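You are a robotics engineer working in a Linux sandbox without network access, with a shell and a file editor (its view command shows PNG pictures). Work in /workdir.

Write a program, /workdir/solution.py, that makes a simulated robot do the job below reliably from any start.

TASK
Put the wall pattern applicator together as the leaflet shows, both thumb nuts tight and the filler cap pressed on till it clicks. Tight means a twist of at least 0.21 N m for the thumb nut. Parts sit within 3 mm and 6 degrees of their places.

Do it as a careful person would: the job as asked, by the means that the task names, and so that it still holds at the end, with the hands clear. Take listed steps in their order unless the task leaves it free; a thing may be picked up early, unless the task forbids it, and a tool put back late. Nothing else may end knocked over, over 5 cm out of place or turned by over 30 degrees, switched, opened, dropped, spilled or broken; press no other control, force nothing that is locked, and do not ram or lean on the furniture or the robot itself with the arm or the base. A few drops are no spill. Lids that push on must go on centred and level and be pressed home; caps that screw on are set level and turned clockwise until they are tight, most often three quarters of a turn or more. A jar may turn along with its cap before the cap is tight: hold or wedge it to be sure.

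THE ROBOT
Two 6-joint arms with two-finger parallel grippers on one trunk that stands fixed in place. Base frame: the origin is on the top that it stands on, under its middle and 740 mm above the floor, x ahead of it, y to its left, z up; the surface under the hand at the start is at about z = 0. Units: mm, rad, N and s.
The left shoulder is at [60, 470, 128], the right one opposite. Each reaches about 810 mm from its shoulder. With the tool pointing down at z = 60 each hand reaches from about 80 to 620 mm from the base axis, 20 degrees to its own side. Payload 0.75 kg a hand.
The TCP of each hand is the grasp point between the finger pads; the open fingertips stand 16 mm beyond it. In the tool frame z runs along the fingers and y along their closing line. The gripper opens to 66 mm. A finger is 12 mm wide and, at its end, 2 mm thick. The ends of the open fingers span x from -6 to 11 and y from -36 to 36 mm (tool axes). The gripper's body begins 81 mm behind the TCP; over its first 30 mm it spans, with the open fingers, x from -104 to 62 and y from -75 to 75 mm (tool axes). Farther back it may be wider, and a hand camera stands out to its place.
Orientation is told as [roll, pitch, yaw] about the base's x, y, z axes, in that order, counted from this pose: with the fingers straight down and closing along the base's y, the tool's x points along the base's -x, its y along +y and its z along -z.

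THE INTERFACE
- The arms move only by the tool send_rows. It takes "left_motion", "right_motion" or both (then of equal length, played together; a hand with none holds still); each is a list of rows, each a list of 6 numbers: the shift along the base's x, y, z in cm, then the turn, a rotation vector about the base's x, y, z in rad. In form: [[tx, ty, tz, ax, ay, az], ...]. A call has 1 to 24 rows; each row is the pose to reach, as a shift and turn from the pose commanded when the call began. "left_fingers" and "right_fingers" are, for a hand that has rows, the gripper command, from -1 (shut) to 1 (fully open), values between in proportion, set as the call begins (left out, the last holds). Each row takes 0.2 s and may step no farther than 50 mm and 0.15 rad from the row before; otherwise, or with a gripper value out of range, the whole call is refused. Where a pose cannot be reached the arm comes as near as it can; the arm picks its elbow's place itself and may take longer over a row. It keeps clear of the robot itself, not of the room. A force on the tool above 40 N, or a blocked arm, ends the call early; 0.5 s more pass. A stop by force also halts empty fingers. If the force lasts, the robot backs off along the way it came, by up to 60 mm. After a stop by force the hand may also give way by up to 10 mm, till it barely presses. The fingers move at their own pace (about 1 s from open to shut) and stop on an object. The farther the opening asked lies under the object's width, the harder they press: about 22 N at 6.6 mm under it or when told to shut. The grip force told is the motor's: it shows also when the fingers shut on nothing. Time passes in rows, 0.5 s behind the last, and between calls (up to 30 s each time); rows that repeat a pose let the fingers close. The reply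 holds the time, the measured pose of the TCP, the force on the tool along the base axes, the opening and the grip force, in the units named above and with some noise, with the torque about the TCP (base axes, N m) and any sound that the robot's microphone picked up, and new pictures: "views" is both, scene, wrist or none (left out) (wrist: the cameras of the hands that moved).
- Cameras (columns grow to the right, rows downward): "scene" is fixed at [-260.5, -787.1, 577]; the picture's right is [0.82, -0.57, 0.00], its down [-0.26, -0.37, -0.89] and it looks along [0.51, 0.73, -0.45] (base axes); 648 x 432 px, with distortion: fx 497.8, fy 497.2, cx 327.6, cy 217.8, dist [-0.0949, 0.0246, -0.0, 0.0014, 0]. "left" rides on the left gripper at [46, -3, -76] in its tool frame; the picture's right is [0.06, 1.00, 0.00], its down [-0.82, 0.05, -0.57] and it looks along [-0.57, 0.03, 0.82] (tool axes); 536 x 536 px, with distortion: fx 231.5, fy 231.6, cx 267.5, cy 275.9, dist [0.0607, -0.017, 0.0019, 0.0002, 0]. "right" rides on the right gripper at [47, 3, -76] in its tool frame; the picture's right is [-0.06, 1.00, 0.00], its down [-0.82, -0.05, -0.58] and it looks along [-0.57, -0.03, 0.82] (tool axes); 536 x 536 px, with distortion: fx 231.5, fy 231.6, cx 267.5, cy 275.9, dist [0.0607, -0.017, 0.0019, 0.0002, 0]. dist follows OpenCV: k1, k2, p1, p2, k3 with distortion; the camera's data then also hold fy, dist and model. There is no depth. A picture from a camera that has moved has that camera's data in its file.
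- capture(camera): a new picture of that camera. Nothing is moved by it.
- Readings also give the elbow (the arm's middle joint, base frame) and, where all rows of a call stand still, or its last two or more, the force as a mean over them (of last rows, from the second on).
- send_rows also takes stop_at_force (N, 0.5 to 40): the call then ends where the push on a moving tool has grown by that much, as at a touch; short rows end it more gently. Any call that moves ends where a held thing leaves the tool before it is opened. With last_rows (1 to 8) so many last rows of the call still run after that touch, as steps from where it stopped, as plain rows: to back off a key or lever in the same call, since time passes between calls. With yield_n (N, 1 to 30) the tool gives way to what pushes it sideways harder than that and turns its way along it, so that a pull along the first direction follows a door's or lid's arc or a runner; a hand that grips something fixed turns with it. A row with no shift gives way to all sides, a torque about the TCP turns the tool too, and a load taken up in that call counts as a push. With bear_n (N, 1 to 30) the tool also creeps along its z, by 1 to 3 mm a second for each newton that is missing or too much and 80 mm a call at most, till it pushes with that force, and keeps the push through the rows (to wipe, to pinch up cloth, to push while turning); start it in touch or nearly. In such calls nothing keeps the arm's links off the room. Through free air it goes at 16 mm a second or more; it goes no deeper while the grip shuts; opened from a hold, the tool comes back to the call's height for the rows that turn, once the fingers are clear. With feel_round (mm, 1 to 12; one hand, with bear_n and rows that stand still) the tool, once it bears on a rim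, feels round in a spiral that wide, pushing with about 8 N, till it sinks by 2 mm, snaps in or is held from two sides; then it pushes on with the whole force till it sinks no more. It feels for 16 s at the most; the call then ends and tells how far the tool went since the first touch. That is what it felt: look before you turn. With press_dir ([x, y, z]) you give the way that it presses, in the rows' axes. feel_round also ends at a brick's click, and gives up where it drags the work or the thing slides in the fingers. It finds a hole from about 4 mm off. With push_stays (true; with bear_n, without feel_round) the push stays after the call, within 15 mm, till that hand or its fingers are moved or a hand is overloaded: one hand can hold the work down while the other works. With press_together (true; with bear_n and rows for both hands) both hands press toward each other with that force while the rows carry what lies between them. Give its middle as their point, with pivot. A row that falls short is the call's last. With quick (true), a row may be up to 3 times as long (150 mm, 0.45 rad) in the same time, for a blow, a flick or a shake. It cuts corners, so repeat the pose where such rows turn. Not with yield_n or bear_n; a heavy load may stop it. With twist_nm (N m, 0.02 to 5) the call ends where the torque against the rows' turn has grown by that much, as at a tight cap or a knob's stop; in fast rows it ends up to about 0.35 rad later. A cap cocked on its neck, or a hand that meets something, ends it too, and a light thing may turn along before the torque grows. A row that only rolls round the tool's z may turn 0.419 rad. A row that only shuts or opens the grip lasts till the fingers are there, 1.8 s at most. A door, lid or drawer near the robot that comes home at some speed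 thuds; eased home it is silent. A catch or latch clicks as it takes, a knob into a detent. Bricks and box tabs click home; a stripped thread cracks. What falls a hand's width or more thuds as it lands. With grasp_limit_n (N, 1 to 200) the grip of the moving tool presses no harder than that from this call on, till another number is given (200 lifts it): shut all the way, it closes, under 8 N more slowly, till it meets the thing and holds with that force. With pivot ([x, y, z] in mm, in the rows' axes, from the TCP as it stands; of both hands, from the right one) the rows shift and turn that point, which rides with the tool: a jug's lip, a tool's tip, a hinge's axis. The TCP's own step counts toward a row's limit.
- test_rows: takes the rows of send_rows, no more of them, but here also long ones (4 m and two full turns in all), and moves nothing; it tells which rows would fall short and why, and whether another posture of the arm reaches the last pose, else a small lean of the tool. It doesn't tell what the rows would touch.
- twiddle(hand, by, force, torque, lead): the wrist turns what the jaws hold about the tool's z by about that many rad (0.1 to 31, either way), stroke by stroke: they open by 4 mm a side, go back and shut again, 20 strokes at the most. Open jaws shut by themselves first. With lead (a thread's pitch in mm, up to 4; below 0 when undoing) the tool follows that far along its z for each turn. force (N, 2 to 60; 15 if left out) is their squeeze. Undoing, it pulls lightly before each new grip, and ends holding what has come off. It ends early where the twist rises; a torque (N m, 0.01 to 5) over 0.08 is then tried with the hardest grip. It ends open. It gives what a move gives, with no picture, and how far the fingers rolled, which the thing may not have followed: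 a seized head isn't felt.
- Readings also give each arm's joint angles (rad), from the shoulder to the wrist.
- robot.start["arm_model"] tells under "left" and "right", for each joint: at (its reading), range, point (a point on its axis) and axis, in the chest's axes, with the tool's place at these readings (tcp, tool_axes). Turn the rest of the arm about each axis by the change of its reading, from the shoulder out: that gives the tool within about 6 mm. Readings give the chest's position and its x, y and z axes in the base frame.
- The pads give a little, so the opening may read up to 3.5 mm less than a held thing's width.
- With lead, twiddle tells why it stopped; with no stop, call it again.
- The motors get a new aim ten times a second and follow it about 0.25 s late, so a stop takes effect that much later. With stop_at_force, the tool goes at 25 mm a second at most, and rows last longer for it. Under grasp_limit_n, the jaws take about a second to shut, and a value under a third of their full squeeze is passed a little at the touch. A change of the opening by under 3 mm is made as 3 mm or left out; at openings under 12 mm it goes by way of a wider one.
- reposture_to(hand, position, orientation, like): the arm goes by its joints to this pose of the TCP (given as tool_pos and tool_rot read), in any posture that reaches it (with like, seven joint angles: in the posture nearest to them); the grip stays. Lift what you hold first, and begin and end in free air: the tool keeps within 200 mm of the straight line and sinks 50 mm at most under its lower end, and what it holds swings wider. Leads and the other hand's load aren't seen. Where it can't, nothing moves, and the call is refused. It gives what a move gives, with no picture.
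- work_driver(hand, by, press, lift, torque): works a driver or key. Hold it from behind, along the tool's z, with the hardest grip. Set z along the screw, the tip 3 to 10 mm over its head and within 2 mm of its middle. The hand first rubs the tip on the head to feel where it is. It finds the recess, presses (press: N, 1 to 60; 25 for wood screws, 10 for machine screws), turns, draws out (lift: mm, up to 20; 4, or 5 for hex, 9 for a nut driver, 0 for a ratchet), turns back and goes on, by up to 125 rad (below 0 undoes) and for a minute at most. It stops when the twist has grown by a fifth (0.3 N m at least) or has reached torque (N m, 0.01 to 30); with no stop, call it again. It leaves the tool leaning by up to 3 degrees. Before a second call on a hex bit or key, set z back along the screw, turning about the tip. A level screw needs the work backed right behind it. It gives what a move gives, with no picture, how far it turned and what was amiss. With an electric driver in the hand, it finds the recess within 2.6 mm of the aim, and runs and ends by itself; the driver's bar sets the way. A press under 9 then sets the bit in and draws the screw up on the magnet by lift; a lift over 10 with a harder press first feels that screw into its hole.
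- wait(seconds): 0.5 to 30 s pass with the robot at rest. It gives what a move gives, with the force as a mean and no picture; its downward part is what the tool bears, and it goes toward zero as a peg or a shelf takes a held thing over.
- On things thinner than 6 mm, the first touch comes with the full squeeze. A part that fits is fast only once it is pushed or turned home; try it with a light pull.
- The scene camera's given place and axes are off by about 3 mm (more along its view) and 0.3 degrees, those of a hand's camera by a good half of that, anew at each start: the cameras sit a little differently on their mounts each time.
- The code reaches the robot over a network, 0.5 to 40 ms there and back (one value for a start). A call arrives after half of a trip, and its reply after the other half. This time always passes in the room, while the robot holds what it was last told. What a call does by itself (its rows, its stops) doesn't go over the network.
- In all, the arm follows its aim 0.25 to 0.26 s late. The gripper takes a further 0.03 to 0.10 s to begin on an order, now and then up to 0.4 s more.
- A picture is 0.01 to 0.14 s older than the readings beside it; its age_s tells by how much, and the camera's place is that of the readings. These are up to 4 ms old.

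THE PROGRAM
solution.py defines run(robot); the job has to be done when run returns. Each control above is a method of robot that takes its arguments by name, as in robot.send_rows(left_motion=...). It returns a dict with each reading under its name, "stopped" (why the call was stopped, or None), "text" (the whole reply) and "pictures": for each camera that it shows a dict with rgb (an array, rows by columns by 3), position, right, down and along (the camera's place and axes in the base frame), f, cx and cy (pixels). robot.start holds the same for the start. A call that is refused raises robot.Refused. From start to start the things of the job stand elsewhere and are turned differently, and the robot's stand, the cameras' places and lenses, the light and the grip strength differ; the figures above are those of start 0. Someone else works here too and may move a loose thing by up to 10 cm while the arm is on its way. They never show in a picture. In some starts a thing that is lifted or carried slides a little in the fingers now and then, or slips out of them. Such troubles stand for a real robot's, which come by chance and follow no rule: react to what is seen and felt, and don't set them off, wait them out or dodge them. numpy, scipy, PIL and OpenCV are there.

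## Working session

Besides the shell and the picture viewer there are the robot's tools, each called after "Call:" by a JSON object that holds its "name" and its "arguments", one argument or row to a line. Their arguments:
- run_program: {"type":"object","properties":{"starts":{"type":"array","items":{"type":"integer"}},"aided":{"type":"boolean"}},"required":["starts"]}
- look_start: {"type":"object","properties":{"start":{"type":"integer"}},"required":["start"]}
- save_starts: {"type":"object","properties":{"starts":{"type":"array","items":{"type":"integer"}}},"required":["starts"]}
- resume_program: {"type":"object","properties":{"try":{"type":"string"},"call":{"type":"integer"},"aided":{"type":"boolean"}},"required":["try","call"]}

Start 0 reads:
t: 0.0
left_tool_pos: [347.6, 57.8, 226.5]
left_tool_rot: [0.019, 0.014, -0.007]
left_contact_force: [0.3, -0.5, -0.2]
left_moment: [0.03, 0.02, 0.0]
left_gripper_width: 66.0
left_gripper_force: 0.0
left_joint angles: [0.962, 0.607, 0.0, 0.674, 0.002, 1.885, 0.953]
left_elbow: [186.0, 289.9, 339.9]
right_tool_pos: [355.8, -293.7, 259.1]
right_tool_rot: [-0.009, 0.017, 0.0]
right_contact_force: [-0.5, -0.4, -0.3]
right_moment: [-0.02, 0.0, 0.0]
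right_gripper_width: 66.0
right_gripper_force: 0.0
right_joint angles: [0.536, -0.033, 0.0, 1.508, 0.002, 1.686, 0.534]
right_elbow: [101.9, -445.0, 430.0]
chest position: [-0.0, -0.1, 128.1]
chest axes: [[1.0, 0.0, 0.0], [0.0, 1.0, 0.0], [0.0, 0.0, 1.0]]
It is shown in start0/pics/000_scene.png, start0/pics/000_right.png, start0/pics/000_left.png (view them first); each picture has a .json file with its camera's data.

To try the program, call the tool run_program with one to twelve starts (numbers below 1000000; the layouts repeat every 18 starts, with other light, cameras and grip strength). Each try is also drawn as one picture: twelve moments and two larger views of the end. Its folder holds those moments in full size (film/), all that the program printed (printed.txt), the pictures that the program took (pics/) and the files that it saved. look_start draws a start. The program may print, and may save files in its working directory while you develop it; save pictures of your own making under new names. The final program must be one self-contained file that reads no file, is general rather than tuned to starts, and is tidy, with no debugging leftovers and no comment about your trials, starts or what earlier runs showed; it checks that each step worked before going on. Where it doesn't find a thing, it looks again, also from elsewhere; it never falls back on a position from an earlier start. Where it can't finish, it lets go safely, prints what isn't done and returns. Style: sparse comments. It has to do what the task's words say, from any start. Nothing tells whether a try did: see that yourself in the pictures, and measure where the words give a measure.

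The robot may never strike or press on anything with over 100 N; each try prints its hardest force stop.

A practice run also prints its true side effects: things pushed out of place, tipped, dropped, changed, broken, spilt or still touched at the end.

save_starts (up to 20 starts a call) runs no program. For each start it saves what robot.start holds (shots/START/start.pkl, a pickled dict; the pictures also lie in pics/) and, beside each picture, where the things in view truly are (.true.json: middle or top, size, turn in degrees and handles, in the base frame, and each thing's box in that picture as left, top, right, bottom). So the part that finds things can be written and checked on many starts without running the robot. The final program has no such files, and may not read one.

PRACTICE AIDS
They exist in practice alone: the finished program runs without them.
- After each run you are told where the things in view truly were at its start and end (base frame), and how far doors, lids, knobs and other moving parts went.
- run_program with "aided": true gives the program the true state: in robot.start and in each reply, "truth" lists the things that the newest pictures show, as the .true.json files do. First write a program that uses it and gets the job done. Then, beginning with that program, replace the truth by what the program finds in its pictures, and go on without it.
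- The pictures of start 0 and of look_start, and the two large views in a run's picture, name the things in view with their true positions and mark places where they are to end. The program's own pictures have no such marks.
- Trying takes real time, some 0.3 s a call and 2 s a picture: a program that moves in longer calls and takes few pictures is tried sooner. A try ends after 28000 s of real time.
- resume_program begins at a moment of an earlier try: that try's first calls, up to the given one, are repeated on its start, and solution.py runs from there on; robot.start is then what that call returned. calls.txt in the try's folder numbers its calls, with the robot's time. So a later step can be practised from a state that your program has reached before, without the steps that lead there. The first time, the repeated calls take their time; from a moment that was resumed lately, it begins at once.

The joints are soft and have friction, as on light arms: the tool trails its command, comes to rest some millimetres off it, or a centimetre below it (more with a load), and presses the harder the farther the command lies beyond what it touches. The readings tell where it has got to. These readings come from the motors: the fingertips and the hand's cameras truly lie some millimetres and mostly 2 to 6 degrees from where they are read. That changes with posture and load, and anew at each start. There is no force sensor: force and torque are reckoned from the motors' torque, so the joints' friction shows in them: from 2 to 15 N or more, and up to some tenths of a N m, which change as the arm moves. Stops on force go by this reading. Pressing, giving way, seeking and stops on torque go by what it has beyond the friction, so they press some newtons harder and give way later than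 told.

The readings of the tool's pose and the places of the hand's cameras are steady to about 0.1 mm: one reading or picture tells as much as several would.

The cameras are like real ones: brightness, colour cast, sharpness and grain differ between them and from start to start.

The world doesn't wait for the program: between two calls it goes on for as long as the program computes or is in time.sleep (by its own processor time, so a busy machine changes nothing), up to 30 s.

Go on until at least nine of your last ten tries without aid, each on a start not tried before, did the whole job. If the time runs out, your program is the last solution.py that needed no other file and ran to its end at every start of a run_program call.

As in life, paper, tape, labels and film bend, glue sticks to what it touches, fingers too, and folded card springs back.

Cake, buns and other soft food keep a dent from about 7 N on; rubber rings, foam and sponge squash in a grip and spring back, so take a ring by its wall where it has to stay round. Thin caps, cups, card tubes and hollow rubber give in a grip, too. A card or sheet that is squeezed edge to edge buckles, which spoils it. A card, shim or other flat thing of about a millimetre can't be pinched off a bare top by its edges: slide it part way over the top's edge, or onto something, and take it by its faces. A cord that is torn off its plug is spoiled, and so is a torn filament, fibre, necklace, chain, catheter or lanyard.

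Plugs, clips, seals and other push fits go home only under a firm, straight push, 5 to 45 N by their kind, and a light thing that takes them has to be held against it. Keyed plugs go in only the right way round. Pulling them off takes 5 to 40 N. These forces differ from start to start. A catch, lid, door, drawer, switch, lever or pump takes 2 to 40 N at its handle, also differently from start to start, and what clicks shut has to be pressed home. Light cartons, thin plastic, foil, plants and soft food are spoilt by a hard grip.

```bash
cd /workdir; ls -laR . | head -50; cat start0/pics/*.json; nproc; free -g; python3 --version; pip list 2>/dev/null
```

```text
.:
total 16
drwxr-xr-x  4 agent agent 4096 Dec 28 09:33 .
drwxr-xr-x 22 root  root  4096 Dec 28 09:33 ..
drwxr-xr-x  2 agent agent 4096 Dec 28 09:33 pics
drwxr-xr-x  3 agent agent 4096 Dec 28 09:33 start0

./pics:
total 8
drwxr-xr-x 2 agent agent 4096 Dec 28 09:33 .
drwxr-xr-x 4 agent agent 4096 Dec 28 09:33 ..

./start0:
total 12
drwxr-xr-x 3 agent agent 4096 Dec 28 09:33 .
drwxr-xr-x 4 agent agent 4096 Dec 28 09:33 ..
drwxr-xr-x 2 agent agent 4096 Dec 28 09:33 pics

./start0/pics:
total 1224
drwxr-xr-x 2 agent agent   4096 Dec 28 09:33 .
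drwxr-xr-x 3 agent agent   4096 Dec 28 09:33 ..
-rw-r--r-- 1 agent agent    271 Jan  1  1970 000_left.json
-rw-r--r-- 1 agent agent 439340 Jan  1  1970 000_left.png
-rw-r--r-- 1 agent agent    275 Jan  1  1970 000_right.json
-rw-r--r-- 1 agent agent 362994 Jan  1  1970 000_right.png
-rw-r--r-- 1 agent agent    272 Jan  1  1970 000_scene.json
-rw-r--r-- 1 agent agent 423735 Jan  1  1970 000_scene.png
{"position": [302.0, 53.6, 303.3], "right": [-0.0516, 0.9984, 0.0207], "down": [0.8248, 0.0309, 0.5646], "along": [0.5631, 0.0461, -0.8251], "f": 231.5, "cx": 267.5, "cy": 275.9, "fy": 231.6, "dist": [0.0607, -0.017, 0.0019, 0.0002, 0], "model": "radial", "age_s": 0.022}{"position": [310.4, -289.2, 335.5], "right": [0.0593, 0.9982, -0.0086], "down": [0.8257, -0.0441, 0.5624], "along": [0.5609, -0.0405, -0.8268], "f": 231.5, "cx": 267.5, "cy": 275.9, "fy": 231.6, "dist": [0.0607, -0.017, 0.0019, 0.0002, 0], "model": "radial", "age_s": 0.045}{"position": [-260.5, -787.1, 577.0], "right": [0.8188, -0.5741, 0.0], "down": [-0.2598, -0.3705, -0.8917], "along": [0.5119, 0.7302, -0.4525], "f": 497.8, "cx": 327.6, "cy": 217.8, "fy": 497.2, "dist": [-0.0949, 0.0246, -0.0, 0.0014, 0], "model": "radial", "age_s": 0.05}2
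               total        used        free      shared  buff/cache   available
Mem:               3           0           3           0           0           3
Swap:              0           0           0
Python 3.13.15
```

View /workdir/start0/pics/000_scene.png

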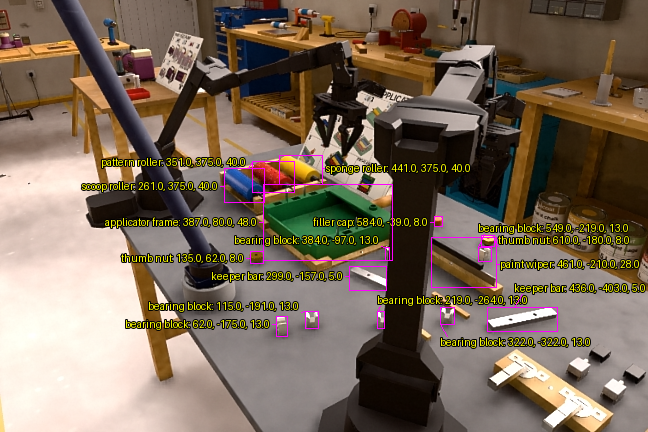

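View /workdir/start0/pics/000_left.png

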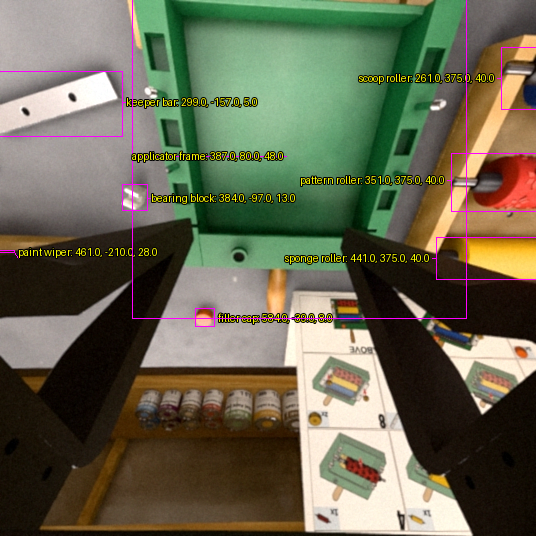

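View /workdir/start0/pics/000_right.png

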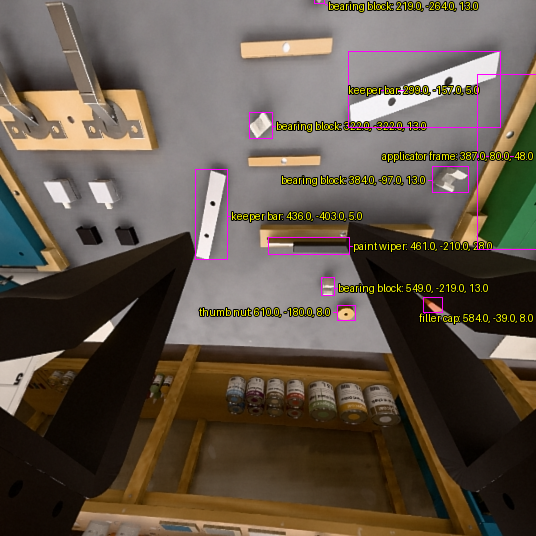

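Call:
{"name": "save_starts", "arguments": {
  "starts": [0,1,2,3,4,5,6,7,8,9,10,11,12,13,14,15,16,17]
}}

```text
shots/0: start.pkl, pics/000_scene.true.json, pics/000_right.true.json, pics/000_left.true.json
shots/1: start.pkl, pics/000_scene.true.json, pics/000_right.true.json, pics/000_left.true.json
shots/2: start.pkl, pics/000_scene.true.json, pics/000_right.true.json, pics/000_left.true.json
shots/3: start.pkl, pics/000_scene.true.json, pics/000_right.true.json, pics/000_left.true.json
shots/4: start.pkl, pics/000_scene.true.json, pics/000_right.true.json, pics/000_left.true.json
shots/5: start.pkl, pics/000_scene.true.json, pics/000_right.true.json, pics/000_left.true.json
shots/6: start.pkl, pics/000_scene.true.json, pics/000_right.true.json, pics/000_left.true.json
shots/7: start.pkl, pics/000_scene.true.json, pics/000_right.true.json, pics/000_left.true.json
shots/8: start.pkl, pics/000_scene.true.json, pics/000_right.true.json, pics/000_left.true.json
shots/9: start.pkl, pics/000_scene.true.json, pics/000_right.true.json, pics/000_left.true.json
shots/10: start.pkl, pics/000_scene.true.json, pics/000_right.true.json, pics/000_left.true.json
shots/11: start.pkl, pics/000_scene.true.json, pics/000_right.true.json, pics/000_left.true.json
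shots/12: start.pkl, pics/000_scene.true.json, pics/000_right.true.json, pics/000_left.true.json
shots/13: start.pkl, pics/000_scene.true.json, pics/000_right.true.json, pics/000_left.true.json
shots/14: start.pkl, pics/000_scene.true.json, pics/000_right.true.json, pics/000_left.true.json
shots/15: start.pkl, pics/000_scene.true.json, pics/000_right.true.json, pics/000_left.true.json
shots/16: start.pkl, pics/000_scene.true.json, pics/000_right.true.json, pics/000_left.true.json
shots/17: start.pkl, pics/000_scene.true.json, pics/000_right.true.json, pics/000_left.true.json
```

Call:
{"name": "look_start", "arguments": {
  "start": 1
}}

```text
t: 0.0
left_tool_pos: [286.6, 25.1, 226.6]
left_tool_rot: [0.021, 0.013, -0.007]
left_contact_force: [-0.2, -0.2, -0.1]
left_moment: [0.06, 0.01, -0.03]
left_gripper_width: 66.1
left_gripper_force: 0.0
left_joint angles: [1.1, 0.585, 0.0, 0.71, 0.002, 1.869, 1.091]
left_elbow: [158.0, 277.9, 345.0]
right_tool_pos: [324.7, -263.5, 278.0]
right_tool_rot: [-0.012, 0.015, 0.004]
right_contact_force: [0.9, -0.5, -0.1]
right_moment: [-0.02, 0.0, 0.01]
right_gripper_width: 66.1
right_gripper_force: 0.0
right_joint angles: [0.661, -0.054, 0.0, 1.468, 0.002, 1.749, 0.658]
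right_elbow: [94.0, -443.0, 431.0]
chest position: [0.1, -0.1, 128.2]
chest axes: [[1.0, 0.0004, 0.0], [-0.0004, 1.0, 0.0], [0.0, 0.0, 1.0]]
pictures: runs/002_start1/pics/000_scene.png, runs/002_start1/pics/000_right.png, runs/002_start1/pics/000_left.png
```

View /workdir/runs/002_start1/pics/000_scene.png

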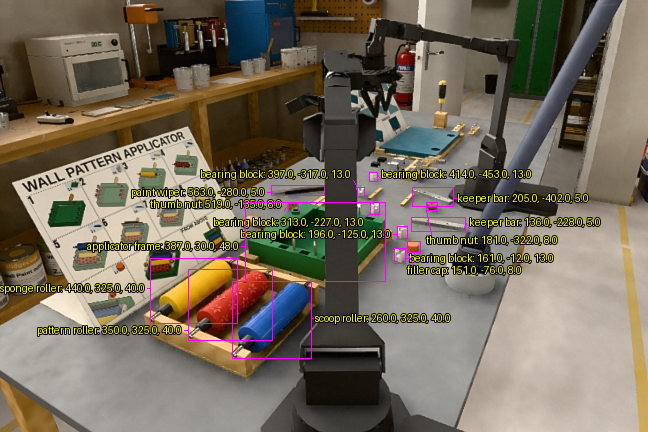

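```bash
cd /workdir; mkdir -p v; cat > mont.py <<'E'
import sys,cv2,numpy as np
def mont(files,out,cols=3,scale=1.0,labels=None):
    ims=[cv2.imread(f) if isinstance(f,str) else f for f in files]
    h=max(i.shape[0] for i in ims); w=max(i.shape[1] for i in ims)
    rows=(len(ims)+cols-1)//cols
    M=np.zeros((rows*h,cols*w,3),np.uint8)
    for k,i in enumerate(ims):
        i=i.copy()
        lab=labels[k] if labels else (files[k][-28:] if isinstance(files[k],str) else str(k))
        cv2.putText(i,lab,(3,14),0,0.45,(0,255,255),1)
        M[(k//cols)*h:(k//cols)*h+i.shape[0],(k%cols)*w:(k%cols)*w+i.shape[1]]=i
    if scale!=1: M=cv2.resize(M,None,fx=scale,fy=scale,interpolation=cv2.INTER_AREA if scale<1 else cv2.INTER_CUBIC)
    cv2.imwrite(out,M)
if __name__=='__main__':
    mont(sys.argv[4:],sys.argv[1],int(sys.argv[2]),float(sys.argv[3]))
E
python3 mont.py v/a.png 3 1 shots/{0,1,2,3,4,5,6,7,8}/pics/000_scene.png;python3 mont.py v/b.png 3 1 shots/{9,10,11,12,13,14,15,16,17}/pics/000_scene.png
python3 - <<'E'
import json,pickle
for s in range(18):
    T={}
    for c in ['scene']:
        th=json.load(open(f'shots/{s}/pics/000_{c}.true.json'))['things']
    d=pickle.load(open(f'shots/{s}/start.pkl','rb'))
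    print(s,d['left_tool_pos'],d['right_tool_pos'],d['pictures']['scene']['position'], d['arm_model']['left']['point'][0], d['arm_model']['right']['point'][0])
    print('   ',' '.join(f"{t['name'].split()[0][:4]}({t['centre'][0]:.0f},{t['centre'][1]:.0f},{t['centre'][2]:.0f}|{t['yaw']:.0f},{t['tilt']})" for t in th))
E
```

```text
0 [347.6, 57.8, 226.5] [355.8, -293.7, 259.1] [-260.5 -787.1  577. ] [60.0, 470.0, -48.0] [60.0, -470.0, -48.0]
    bear(219,-264,13|48,0) bear(549,-219,13|-92,0) bear(115,-191,13|-117,0) bear(62,-175,13|-22,0) bear(322,-322,13|-143,0) bear(384,-97,13|-116,0) patt(351,375,40|-90,9) spon(441,375,40|-90,9) scoo(261,375,40|-90,9) keep(436,-403,5|70,0) keep(299,-157,5|-165,0) pain(461,-210,28|-90,2) thum(610,-180,8|58,0) thum(135,62,8|88,0) fill(584,-39,8|-50,0) appl(387,80,48|-90,0)
1 [286.6, 25.1, 226.6] [324.7, -263.5, 278.0] [-128.5  846.9  528.5] [60.0, 470.0, -48.0] [60.0, -470.0, -48.0]
    bear(313,-227,13|-23,0) bear(357,-192,13|-46,0) bear(397,-317,13|131,0) bear(161,-12,13|-98,0) bear(196,-125,13|-136,0) bear(414,-453,13|-17,0) patt(350,325,40|-90,9) spon(440,325,40|-90,9) scoo(260,325,40|-90,9) keep(136,-228,5|97,0) keep(205,-402,5|-110,0) pain(563,-280,5|-135,81) thum(181,-322,8|-124,0) thum(519,-135,8|17,0) fill(151,-76,8|-43,0) appl(387,30,48|-90,0)
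2 [287.3, 1.0, 226.6] [313.0, -278.5, 331.3] [-346.5  665.2  581.5] [60.0, 470.0, -48.0] [60.0, -470.0, -48.0]
    bear(410,-193,13|-118,0) bear(159,9,13|16,0) bear(127,-95,13|21,0) bear(147,-199,13|-17,0) bear(207,-182,13|-113,0) bear(294,-358,13|128,0) patt(350,275,40|-90,9) spon(440,275,40|-90,9) scoo(260,275,40|-90,9) keep(177,-285,5|95,0) keep(384,-491,5|80,0) pain(461,-310,28|-90,2) thum(374,-306,8|30,0) thum(400,-249,8|137,0) fill(520,-392,8|30,0) appl(387,-20,48|-90,0)
3 [346.5, 64.1, 226.8] [272.2, -227.0, 311.9] [ -33.7  402.4 1096.3] [60.0, 470.0, -48.0] [60.0, -470.0, -48.0]
    bear(357,-97,13|49,0) bear(136,-375,13|-124,0) bear(361,-305,13|160,0) bear(23,-191,13|79,0) bear(151,-208,13|-150,0) bear(329,-153,13|160,0) patt(300,375,40|-90,9) spon(390,375,40|-90,9) scoo(210,375,40|-90,9) keep(253,-294,13|-86,0) keep(262,-142,5|-154,0) pain(519,-100,5|-86,81) thum(341,-209,8|22,0) thum(29,-107,8|-104,0) fill(100,-321,8|-66,0) appl(337,80,48|-90,0)
4 [337.0, 105.1, 227.7] [334.0, -250.5, 229.7] [-191.2  759.5  570.4] [60.0, 470.0, -48.0] [60.0, -470.0, -48.0]
    bear(289,-99,13|119,0) bear(361,-121,13|-175,0) bear(162,13,13|-80,0) bear(216,-251,13|21,0) bear(117,16,13|84,0) bear(88,-214,13|-49,0) patt(351,375,40|-90,9) spon(441,375,40|-90,9) scoo(261,375,40|-90,9) keep(364,-269,13|-70,0) keep(268,-387,5|-75,0) pain(461,-210,28|-90,2) thum(189,-125,8|104,0) thum(524,-278,8|178,0) fill(624,-49,8|-54,0) appl(387,80,48|-90,0)
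5 [312.4, 166.5, 268.3] [319.1, -150.1, 266.0] [-361.   825.2  434.6] [60.0, 470.0, -48.0] [60.0, -470.0, -48.0]
    bear(291,-213,13|69,0) bear(409,-108,13|-55,0) bear(99,36,13|-20,0) bear(520,-79,13|94,0) bear(416,-231,13|-9,0) patt(351,375,40|-90,9) spon(441,375,40|-90,9) scoo(261,375,40|-90,9) keep(102,-193,5|160,0) keep(347,-337,9|9,30) pain(461,-210,28|-90,2) thum(349,-95,8|-47,0) thum(193,-308,8|-124,0) fill(270,-107,8|139,0) appl(387,80,48|-90,0) appl(634,270,133|-90,0)
6 [331.0, 124.8, 257.6] [312.6, -164.2, 278.5] [-341.9  762.4  526.7] [60.0, 470.0, -48.0] [60.0, -470.0, -48.0]
    bear(184,-252,13|96,0) bear(231,-229,13|175,0) bear(143,-278,13|14,0) bear(323,-238,13|-48,0) bear(223,-271,13|42,0) bear(475,-139,13|113,0) patt(300,325,40|-90,9) spon(390,325,40|-90,9) scoo(210,325,40|-90,9) keep(94,124,5|133,0) keep(72,-205,5|72,0) pain(578,-166,5|103,81) thum(332,-172,8|-57,0) thum(365,-440,8|163,0) fill(111,-9,8|16,0) appl(337,30,48|-90,0)
7 [348.6, 230.8, 228.8] [277.6, -76.2, 260.0] [-464.2 -885.   703.4] [60.0, 470.0, -48.0] [60.0, -470.0, -48.0]
    bear(253,-86,13|177,0) bear(115,42,13|-134,0) bear(132,176,13|97,0) bear(459,-34,13|-96,0) bear(115,-5,13|-57,0) patt(300,425,40|-90,9) spon(390,425,40|-90,9) scoo(210,425,40|-90,9) keep(80,-85,5|-103,0) keep(105,-215,5|173,0) pain(360,-207,5|-88,81) thum(608,-14,8|52,0) thum(262,-234,8|12,0) fill(236,-145,8|-99,0) appl(337,130,48|-90,0) appl(580,401,133|-91,0)
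8 [280.3, 69.6, 270.9] [292.7, -198.6, 292.3] [   6.   158.2 1233.2] [60.0, 470.0, -48.0] [60.0, -470.0, -48.0]
    bear(397,-332,13|156,0) bear(357,-106,13|-115,0) bear(290,-168,13|59,0) bear(65,-243,13|143,0) bear(294,-350,13|91,0) bear(337,-384,13|-109,0) patt(350,375,40|-90,9) spon(440,375,40|-90,9) scoo(260,375,40|-90,9) keep(121,-90,5|-79,0) keep(325,-254,11|72,5) pain(561,-281,5|-111,81) thum(384,-173,8|37,0) thum(142,-160,8|-98,0) fill(202,-212,8|-52,0) appl(387,80,48|-90,0)
9 [287.8, -0.5, 228.2] [336.3, -412.9, 268.6] [-562.8  894.6  724.9] [60.0, 470.0, -48.0] [60.0, -470.0, -48.0]
    bear(83,-38,13|-145,0) bear(329,-416,13|113,0) bear(4,-313,13|-132,0) bear(202,-244,13|3,0) bear(130,-44,13|37,0) bear(104,-86,13|-11,0) patt(301,225,40|-90,9) spon(391,225,40|-90,9) scoo(211,225,40|-90,9) keep(60,-261,5|77,0) keep(349,-511,5|-6,0) pain(478,-314,5|98,81) thum(331,-259,8|-84,0) thum(252,-409,8|-74,0) fill(279,-288,8|69,0) appl(337,-70,48|-90,0)
10 [350.1, 41.0, 226.4] [407.2, -330.0, 229.1] [-670.5  900.5  629.2] [60.0, 470.0, -48.0] [60.0, -470.0, -48.0]
    bear(105,-278,13|50,0) bear(163,30,13|-74,0) bear(351,-174,13|80,0) bear(329,-122,13|-37,0) bear(245,-267,13|-179,0) bear(272,-188,13|-38,0) patt(350,375,40|-90,9) spon(440,375,40|-90,9) scoo(260,375,40|-90,9) keep(389,-383,5|164,0) keep(159,-128,5|-40,0) pain(461,-210,28|-90,2) thum(275,-99,8|-136,0) thum(628,-205,8|89,0) appl(387,80,48|-90,0) conc(283,-493,26|-90,0)
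11 [310.9, 168.9, 228.8] [338.4, -97.5, 227.7] [ 10.5 984.7 545. ] [60.0, 470.0, -48.0] [60.0, -470.0, -48.0]
    bear(66,-117,13|105,0) bear(567,-101,13|-112,0) bear(101,-294,13|-92,0) bear(477,-84,13|-16,0) bear(71,-238,13|-75,0) bear(293,-146,13|11,0) patt(300,425,40|-90,9) spon(390,425,40|-90,9) scoo(210,425,40|-90,9) keep(290,-230,11|-53,6) keep(266,-342,5|-100,0) pain(411,-160,28|-90,2) thum(194,-74,8|-141,0) thum(332,-31,8|-133,0) fill(263,-87,8|-73,0) appl(337,130,48|-90,0)
12 [326.5, 134.1, 228.5] [363.5, -204.0, 228.6] [-188.7  824.   493.2] [60.0, 470.0, -48.0] [60.0, -470.0, -48.0]
    bear(252,-97,13|17,0) bear(298,-134,13|97,0) bear(138,77,13|14,0) bear(605,-171,13|177,0) bear(84,6,13|-38,0) bear(123,-78,13|-67,0) patt(350,375,40|-90,9) spon(440,375,40|-90,9) scoo(260,375,40|-90,9) keep(230,-232,5|99,0) keep(215,-335,10|-98,4) pain(461,-210,28|-90,2) thum(219,-154,8|-42,0) thum(329,-361,8|-123,0) fill(359,-127,8|-159,0) appl(387,80,48|-90,0)
13 [339.9, 94.1, 227.3] [355.9, -216.8, 229.0] [-645.5  907.6  583.8] [60.0, 470.0, -48.0] [60.0, -470.0, -48.0]
    bear(173,83,13|30,0) bear(121,85,13|72,0) bear(521,-156,13|121,0) bear(277,-422,13|-63,0) bear(352,-395,13|37,0) bear(170,-323,13|50,0) patt(351,375,40|-90,9) spon(441,375,40|-90,9) scoo(261,375,40|-90,9) keep(183,-187,5|-60,0) keep(283,-316,5|175,0) pain(399,-183,5|83,81) thum(326,-199,8|179,0) thum(609,-171,8|-86,0) fill(444,-378,8|49,0) appl(387,80,48|-90,0)
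14 [350.7, 35.8, 226.1] [272.5, -226.4, 314.0] [-219.6  839.   493.8] [60.0, 470.0, -48.0] [60.0, -470.0, -48.0]
    bear(130,-15,13|92,0) bear(179,-215,13|106,0) bear(182,-116,13|71,0) bear(235,-371,13|-179,0) bear(319,-158,13|-175,0) bear(196,-318,13|169,0) patt(350,375,40|-90,9) spon(440,375,40|-90,9) scoo(260,375,40|-90,9) keep(373,-377,9|175,24) keep(607,-205,5|171,0) pain(461,-210,28|-90,2) thum(86,-188,8|72,0) thum(285,-111,8|0,0) fill(313,-217,8|-106,0) appl(387,80,48|-90,0)
15 [346.1, 66.1, 226.9] [355.9, -217.1, 229.1] [-399.8 -988.4  695.4] [60.0, 470.0, -48.0] [60.0, -470.0, -48.0]
    bear(554,-106,13|-49,0) bear(142,112,13|179,0) bear(391,-207,13|109,0) bear(377,-454,13|-135,0) bear(328,-90,13|-56,0) bear(454,-68,13|44,0) patt(351,375,40|-90,9) spon(441,375,40|-90,9) scoo(261,375,40|-90,9) keep(381,-395,5|78,0) keep(143,-325,5|-134,0) pain(461,-210,28|-90,2) thum(105,12,8|90,0) thum(260,-83,8|-172,0) fill(383,-151,8|-28,0) appl(387,80,48|-90,0)
16 [297.9, 191.2, 302.8] [277.0, -77.1, 257.2] [  17.6  343.7 1086.5] [60.0, 470.0, -48.0] [60.0, -470.0, -48.0]
    bear(299,8,13|150,0) bear(168,60,13|-117,0) bear(157,230,13|78,0) bear(413,2,13|-68,0) bear(593,-30,13|-84,0) bear(29,-75,13|68,0) patt(350,475,40|-90,9) spon(440,475,40|-90,9) scoo(260,475,40|-90,9) keep(311,-165,13|94,0) keep(308,-237,13|-87,0) pain(225,-301,5|180,81) thum(363,-82,8|166,0) thum(177,6,8|-46,0) fill(681,34,8|28,0) appl(387,180,48|-90,0)
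17 [351.2, 34.5, 224.1] [373.0, -272.1, 228.8] [  74.9   90.6 1159.1] [60.0, 470.0, -48.0] [60.0, -470.0, -48.0]
    bear(183,-193,13|-128,0) bear(522,-330,13|-152,0) bear(341,-231,13|67,0) bear(551,-271,13|150,0) bear(148,-70,13|20,0) bear(324,-492,13|148,0) patt(351,275,40|-90,9) spon(441,275,40|-90,9) scoo(261,275,40|-90,9) keep(110,-269,5|26,0) keep(280,-363,12|-73,6) pain(461,-310,28|-90,2) thum(603,-245,8|30,0) thum(618,-175,8|65,0) fill(158,-141,8|146,0) appl(387,-20,48|-90,0)
```

View /workdir/v/a.png

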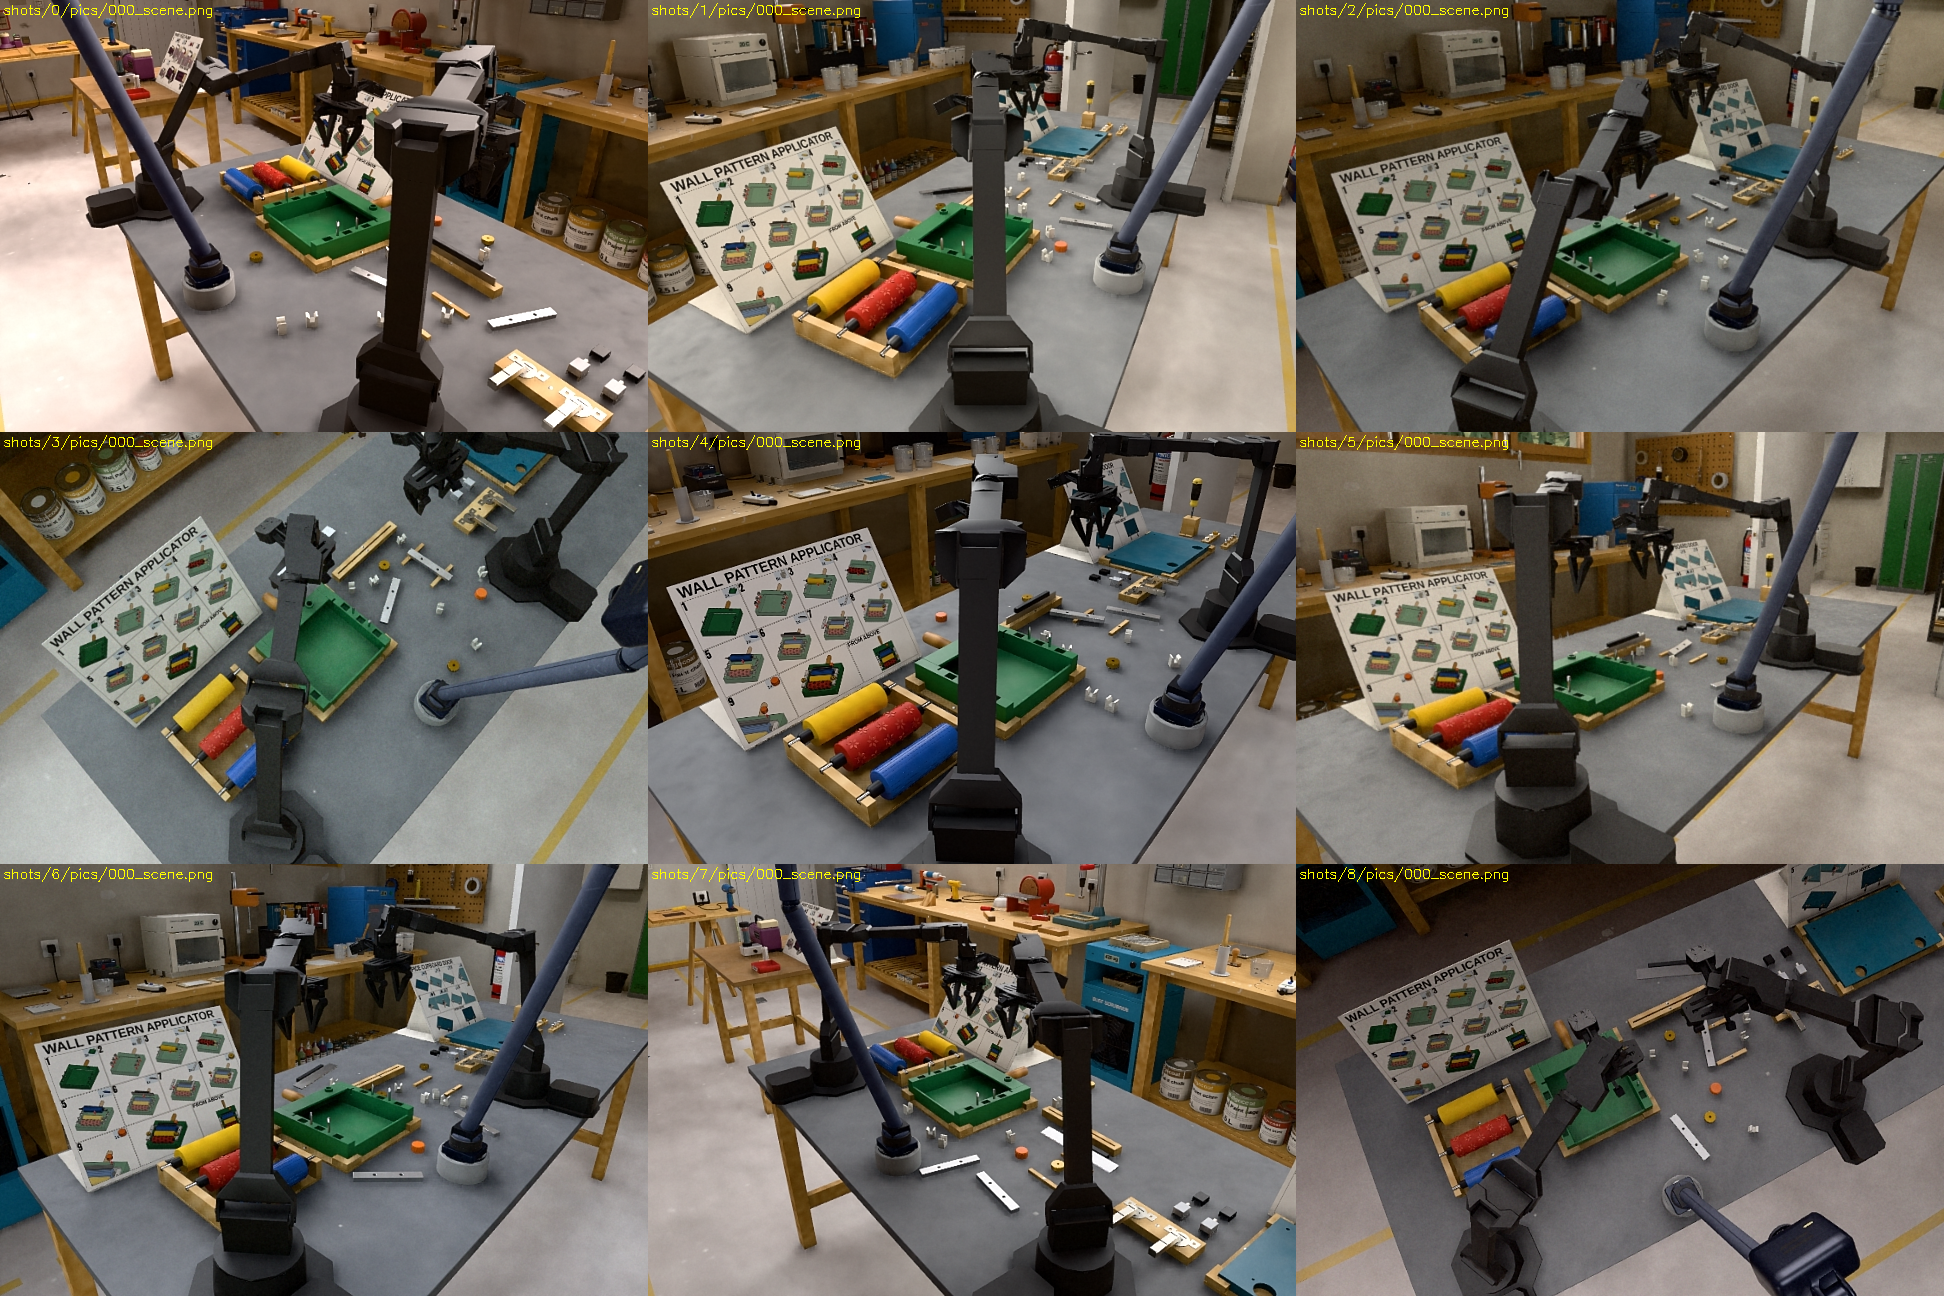

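View /workdir/v/b.png

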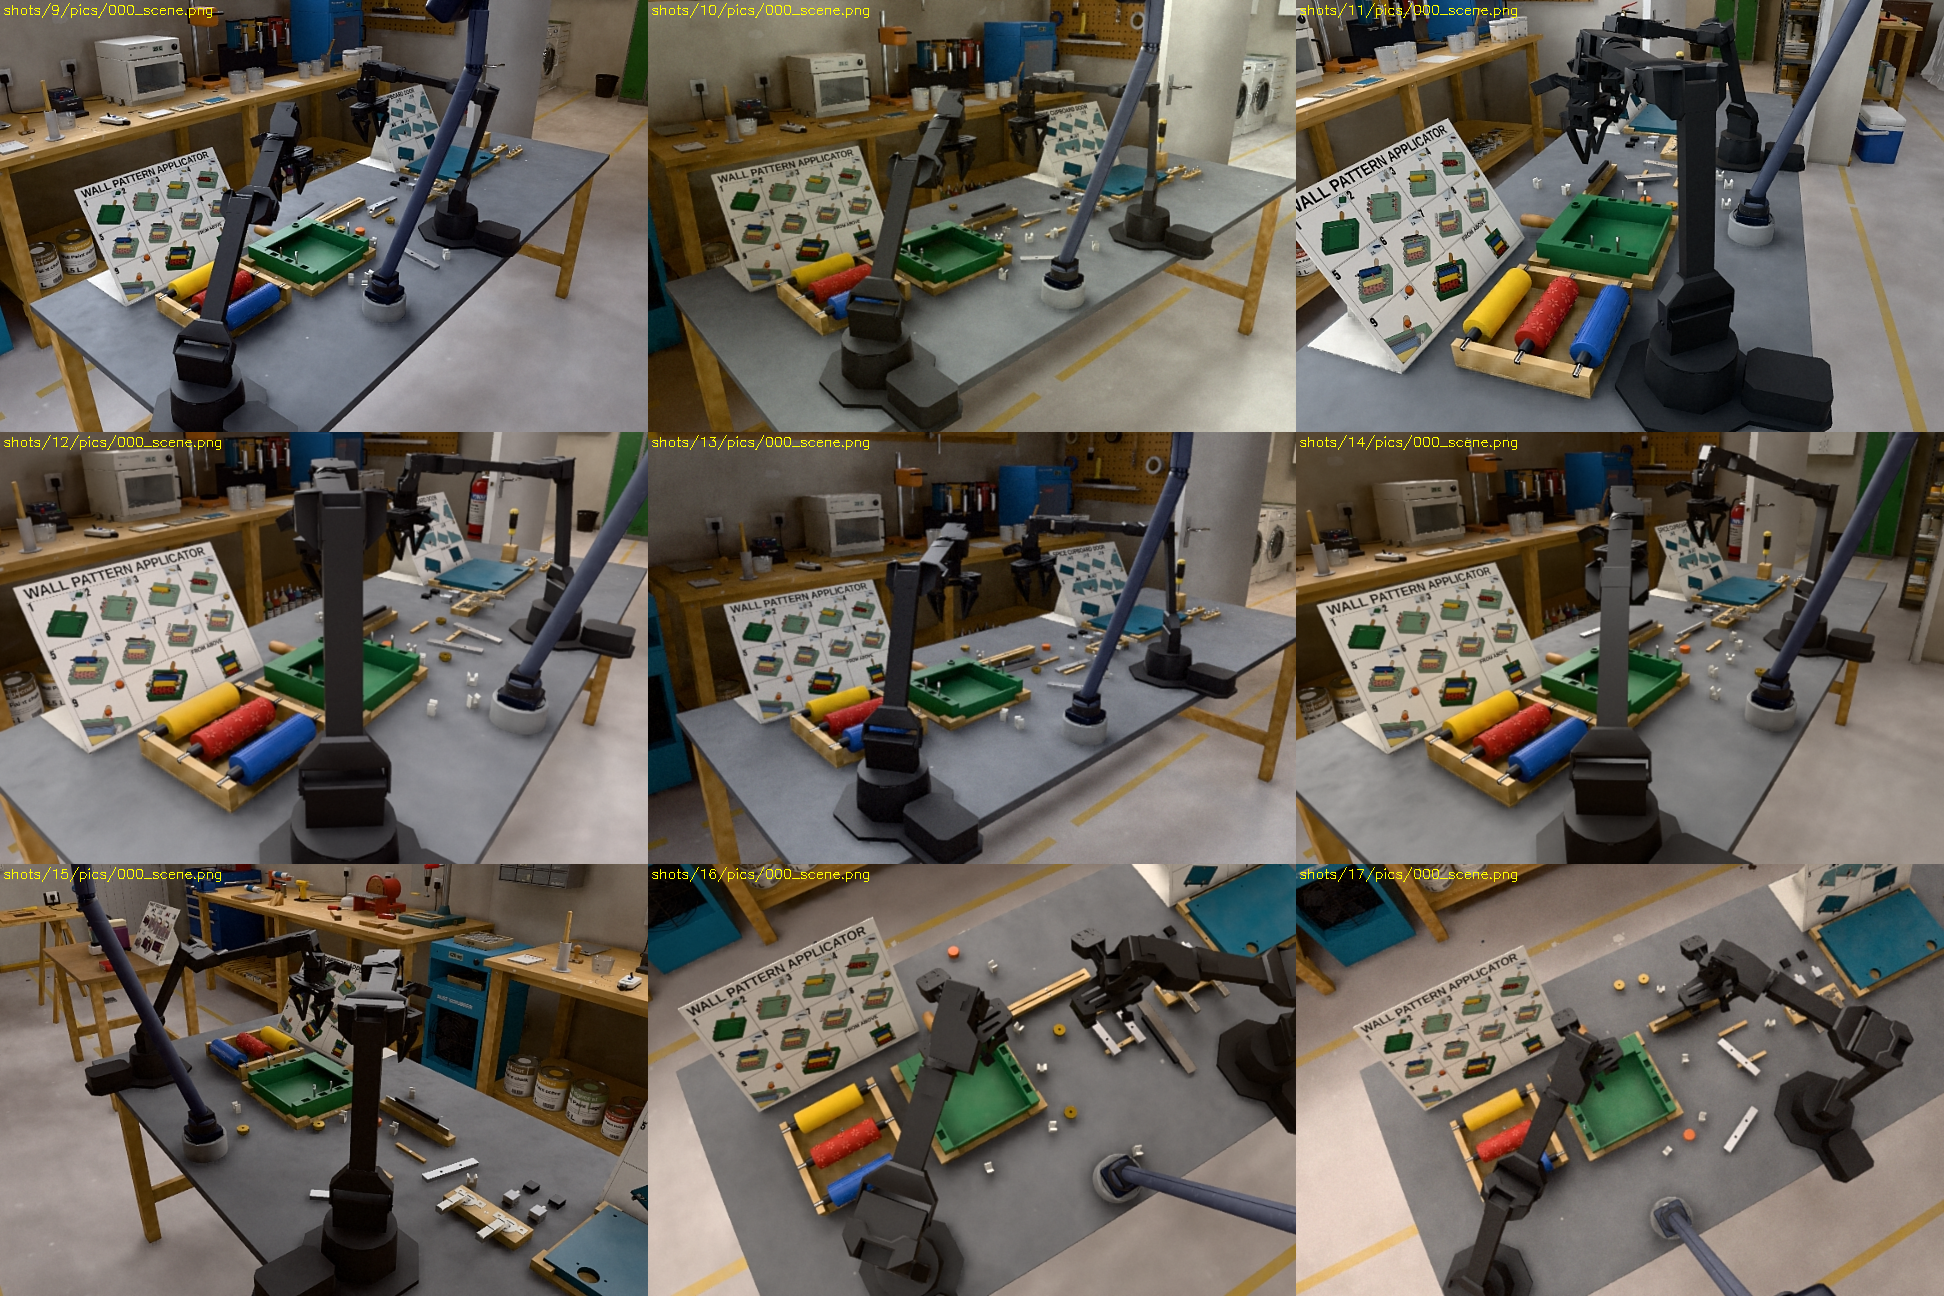

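```bash
cd /workdir; cat > base0.py <<'E'
import numpy as np, pickle, json, cv2
from scipy.spatial.transform import Rotation as Rot
R0=np.diag([-1.,1,-1])
def rpy(r,p,y): return Rot.from_euler('xyz',[r,p,y]).as_matrix()@R0
class A:
    def __init__(s,robot):
        s.r=robot; s.last=robot.start; s.log=[]
        s.cmd={h:s.pose(h) for h in('left','right')}
    def pose(s,h):
        return np.array(s.last[h+'_tool_pos'],float),rpy(*s.last[h+'_tool_rot'])
    def go(s,h,p,R,f=None,step=30,astep=0.12,hold=1,**kw):
        p0,Ra=s.cmd[h]; p=np.array(p,float)
        rv=Rot.from_matrix(R@Ra.T).as_rotvec()
        n=int(max(1,np.ceil(np.linalg.norm(p-p0)/step),np.ceil(np.linalg.norm(rv)/astep)))
        if n+hold>24:
            s.go(h,(p+p0)/2,Rot.from_rotvec(rv/2).as_matrix()@Ra,f,step,astep,0)
            return s.go(h,p,R,f,step,astep,hold,**kw)
        rows=[list((p-p0)/10*k/n)+list(rv*k/n) for k in list(range(1,n+1))+[n]*hold]
        a={h+'_motion':rows}
        if f is not None:a[h+'_fingers']=f
        s.last=s.r.send_rows(**a,**kw); s.cmd[h]=(p,R)
        q,Q=s.pose(h)
        print(h,'t',s.last['t'],'cmd',p.round(1),'err',(q-p).round(1),np.degrees(Rot.from_matrix(Q@R.T).as_rotvec()).round(1),'F',s.last[h+'_contact_force'],'w',s.last[h+'_gripper_width'],s.last['stopped'])
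        return s.last
    def snap(s,c):
        r=s.r.capture(camera=c); s.log.append(r); return r
    def save(s): pickle.dump(s.log,open('log.pkl','wb'))
E
cp base0.py solution.py; cat >> solution.py <<'E'
def run(robot):
    a=A(robot)
    print(robot.start.get('truth'))
    print([m for m in dir(robot) if not m.startswith('_')])
    for p,o in [((450,270,260),(0,-0.9,0)),((480,380,280),(0,-1.0,0)),((480,270,280),(0,-1.0,0)),((480,160,280),(0,-1.0,0)),((500,380,200),(0,-0.8,0)),((500,270,200),(0,-0.8,0)),((500,160,200),(0,-0.8,0)),
        ((420,80,230),(0,-0.3,0)),((380,180,150),(0,0,0)),((380,-20,150),(0,0,0)),((470,80,150),(0,0,0)),((350,375,200),(0,0,0))]:
        a.go('left',p,rpy(*o)); r=a.snap('left')
    print(r['text'],r.keys())
    a.save()
E
```

```text
(no output)
```

Call:
{"name": "run_program", "arguments": {
  "starts": [0],
  "aided": true
}}

```text
start 0: the program ran to its end; ended at 23 s after 24 calls; force stops 0; side effects: none; picture: runs/003_start0/film.png
truly, at the start (base frame, mm): bearing block middle [219.0, -264.0, 13.0], turned 48.0 degrees; bearing block middle [549.0, -219.0, 13.0], turned -92.0 degrees; bearing block middle [115.0, -191.0, 13.0], turned -117.0 degrees; bearing block middle [62.0, -175.0, 13.0], turned -22.0 degrees; bearing block middle [322.0, -322.0, 13.0], turned -143.0 degrees; bearing block middle [384.0, -97.0, 13.0], turned -116.0 degrees; pattern roller middle [351.0, 375.0, 40.0], turned -90.0 degrees; sponge roller middle [441.0, 375.0, 40.0], turned -90.0 degrees; scoop roller middle [261.0, 375.0, 40.0], turned -90.0 degrees; keeper bar middle [436.0, -403.0, 5.0], turned 70.0 degrees; keeper bar middle [299.0, -157.0, 5.0], turned -165.0 degrees; paint wiper middle [461.0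, -210.0, 28.0], turned -90.0 degrees; thumb nut middle [610.0, -180.0, 8.0], turned 58.0 degrees; thumb nut middle [135.0, 62.0, 8.0], turned 88.0 degrees; filler cap middle [584.0, -39.0, 8.0], turned -50.0 degrees; applicator frame middle [387.0, 80.0, 48.0], turned -90.0 degrees
truly, at the end (base frame, mm): bearing block middle [219.0, -264.0, 13.0], turned 48.0 degrees; bearing block middle [549.0, -219.0, 13.0], turned -92.0 degrees; bearing block middle [115.0, -191.0, 13.0], turned -117.0 degrees; bearing block middle [62.0, -175.0, 13.0], turned -22.0 degrees; bearing block middle [322.0, -322.0, 13.0], turned -143.0 degrees; bearing block middle [384.0, -97.0, 13.0], turned -116.0 degrees; pattern roller middle [351.0, 375.0, 40.0], turned -90.0 degrees; sponge roller middle [441.0, 375.0, 40.0], turned -90.0 degrees; scoop roller middle [261.0, 375.0, 40.0], turned -90.0 degrees; keeper bar middle [436.0, -403.0, 5.0], turned 70.0 degrees; keeper bar middle [299.0, -157.0, 5.0], turned -165.0 degrees; paint wiper middle [461.0, -210.0, 28.0], turned -90.0 degrees; thumb nut middle [610.0, -180.0, 8.0], turned 58.0 degrees; thumb nut middle [135.0, 62.0, 8.0], turned 88.0 degrees; filler cap middle [584.0, -39.0, 8.0], turned -50.0 degrees; applicator leaflet middle [624.0, 320.0, 133.0], turned -90.0 degrees
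.0, 40.0], 'size': [232.0, 50.0, 50.0], 'yaw': -90.0, 'tilt': 9, 'foot_top_z': [11.0, 69.0]}, {'name': 'scoop roller', 'centre': [261.0, 375.0, 40.0], 'size': [232.0, 50.0, 50.0], 'yaw': -90.0, 'tilt': 9, 'foot_top_z': [11.0, 69.0]}, {'name': 'keeper bar', 'centre': [436.0, -403.0, 5.0], 'size': [20.0, 136.0, 10.0], 'yaw': 70.0, 'tilt': 0, 'foot_top_z': [0.0, 10.0]}, {'name': 'keeper bar', 'centre': [299.0, -157.0, 5.0], 'size': [20.0, 136.0, 10.0], 'yaw': -165.0, 'tilt': 0, 'foot_top_z': [0.0, 10.0]}, {'name': 'paint wiper', 'centre': [461.0, -210.0, 28.0], 'size': [212.0, 12.0, 45.0], 'yaw': -90.0, 'tilt': 2, 'foot_top_z': [5.0, 50.0]}, {'name': 'thumb nut', 'centre': [610.0, -180.0, 8.0], 'size': [28.0, 28.0, 16.0], 'yaw': 58.0, 'tilt': 0, 'foot_top_z': [0.0, 16.0]}, {'name': 'thumb nut', 'centre': [135.0, 62.0, 8.0], 'size': [28.0, 28.0, 16.0], 'yaw': 88.0, 'tilt': 0, 'foot_top_z': [0.0, 16.0]}, {'name': 'filler cap', 'centre': [584.0, -39.0, 8.0], 'size': [28.0, 28.0, 16.0], 'yaw': -50.0, 'tilt': 0, 'foot_top_z': [0.0, 16.0]}, {'name': 'applicator frame', 'centre': [387.0, 80.0, 48.0], 'size': [236.0, 320.0, 84.0], 'yaw': -90.0, 'tilt': 0, 'foot_top_z': [6.0, 90.0]}]
['Refused', 'start']
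left t 2.4 cmd [450. 270. 260.] err [-0.9 -2.1  0.9] [ 0.3  0.7 -1.1] F [1.1, -1.3, 0.3] w 66.0 None
left t 3.9 cmd [480. 380. 280.] err [ 0.7 -0.8  1.9] [-0.2  0.5 -1.2] F [2.2, -0.6, 1.6] w 66.0 None
left t 5.4 cmd [480. 270. 280.] err [-1.6  3.3 -1.2] [ 0.3  0.4 -0.9] F [-2.0, 2.0, -0.8] w 66.0 None
left t 6.9 cmd [480. 160. 280.] err [-1.6  3.4 -1.2] [ 0.5  0.4 -1.1] F [-1.4, 3.1, -2.0] w 66.0 None
left t 9.3 cmd [500. 380. 200.] err [-0.4 -1.2  0. ] [-0.6  0.7 -0.7] F [3.4, -1.1, 0.3] w 66.0 None
left t 10.8 cmd [500. 270. 200.] err [-4.4  4.   0.5] [-0.2  0.5 -0.7] F [-3.1, 2.1, -0.2] w 66.0 None
left t 12.3 cmd [500. 160. 200.] err [-3.9  3.1 -0.4] [ 0.1  0.5 -0.8] F [-3.3, 2.5, -0.2] w 66.0 None
left t 14.1 cmd [420.  80. 230.] err [-0.5  3.1  1.3] [-0.1 -0.   0.2] F [-3.1, 4.4, -2.1] w 66.0 None
left t 15.8 cmd [380. 180. 150.] err [-0.3 -0.9 -0.7] [0.1 0.5 0.2] F [2.9, -3.1, 0.6] w 66.0 None
left t 17.9 cmd [380. -20. 150.] err [-1.1 26.   0.5] [-0.1  0.2 -0.1] F [-1.8, 3.1, 0.4] w 66.0 None
left t 19.8 cmd [470.  80. 150.] err [ -0.1  24.4 -10.9] [0.5 1.  0.4] F [4.8, -4.3, 1.2] w 66.0 None
left t 22.7 cmd [350. 375. 200.] err [-0.4 23.8  5.9] [-0.8  0.2  0.1] F [3.3, -1.2, 1.1] w 66.0 None
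taken dict_keys(['stopped', 'text', 'taken', 'truth', 'pictures'])
```

```bash
cd /workdir; ls runs/003_start0 runs/003_start0/pics; cat runs/003_start0/calls.txt | head -30; python3 mont.py v/a.png 3 1.2 $(ls runs/003_start0/pics/*left.png | sed -n 2,7p)
```

```text
runs/003_start0:
calls.txt
film
film.png
log.pkl
pics
printed.txt
solution.py

runs/003_start0/pics:
000_left.json
000_left.png
000_right.json
000_right.png
000_scene.json
000_scene.png
002_left.json
002_left.png
004_left.json
004_left.png
007_left.json
007_left.png
009_left.json
009_left.png
011_left.json
011_left.png
014_left.json
014_left.png
016_left.json
016_left.png
018_left.json
018_left.png
020_left.json
020_left.png
023_left.json
023_left.png
025_left.json
025_left.png
027_left.json
027_left.png
1 2.4 s send_rows
2 2.4 s capture
3 3.9 s send_rows
4 3.9 s capture
5 5.4 s send_rows
6 5.4 s capture
7 6.9 s send_rows
8 7.0 s capture
9 9.3 s send_rows
10 9.3 s capture
11 10.8 s send_rows
12 10.8 s capture
13 12.3 s send_rows
14 12.3 s capture
15 14.1 s send_rows
16 14.1 s capture
17 15.8 s send_rows
18 15.8 s capture
19 17.9 s send_rows
20 17.9 s capture
21 19.8 s send_rows
22 19.8 s capture
23 22.7 s send_rows
24 22.7 s capture
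```

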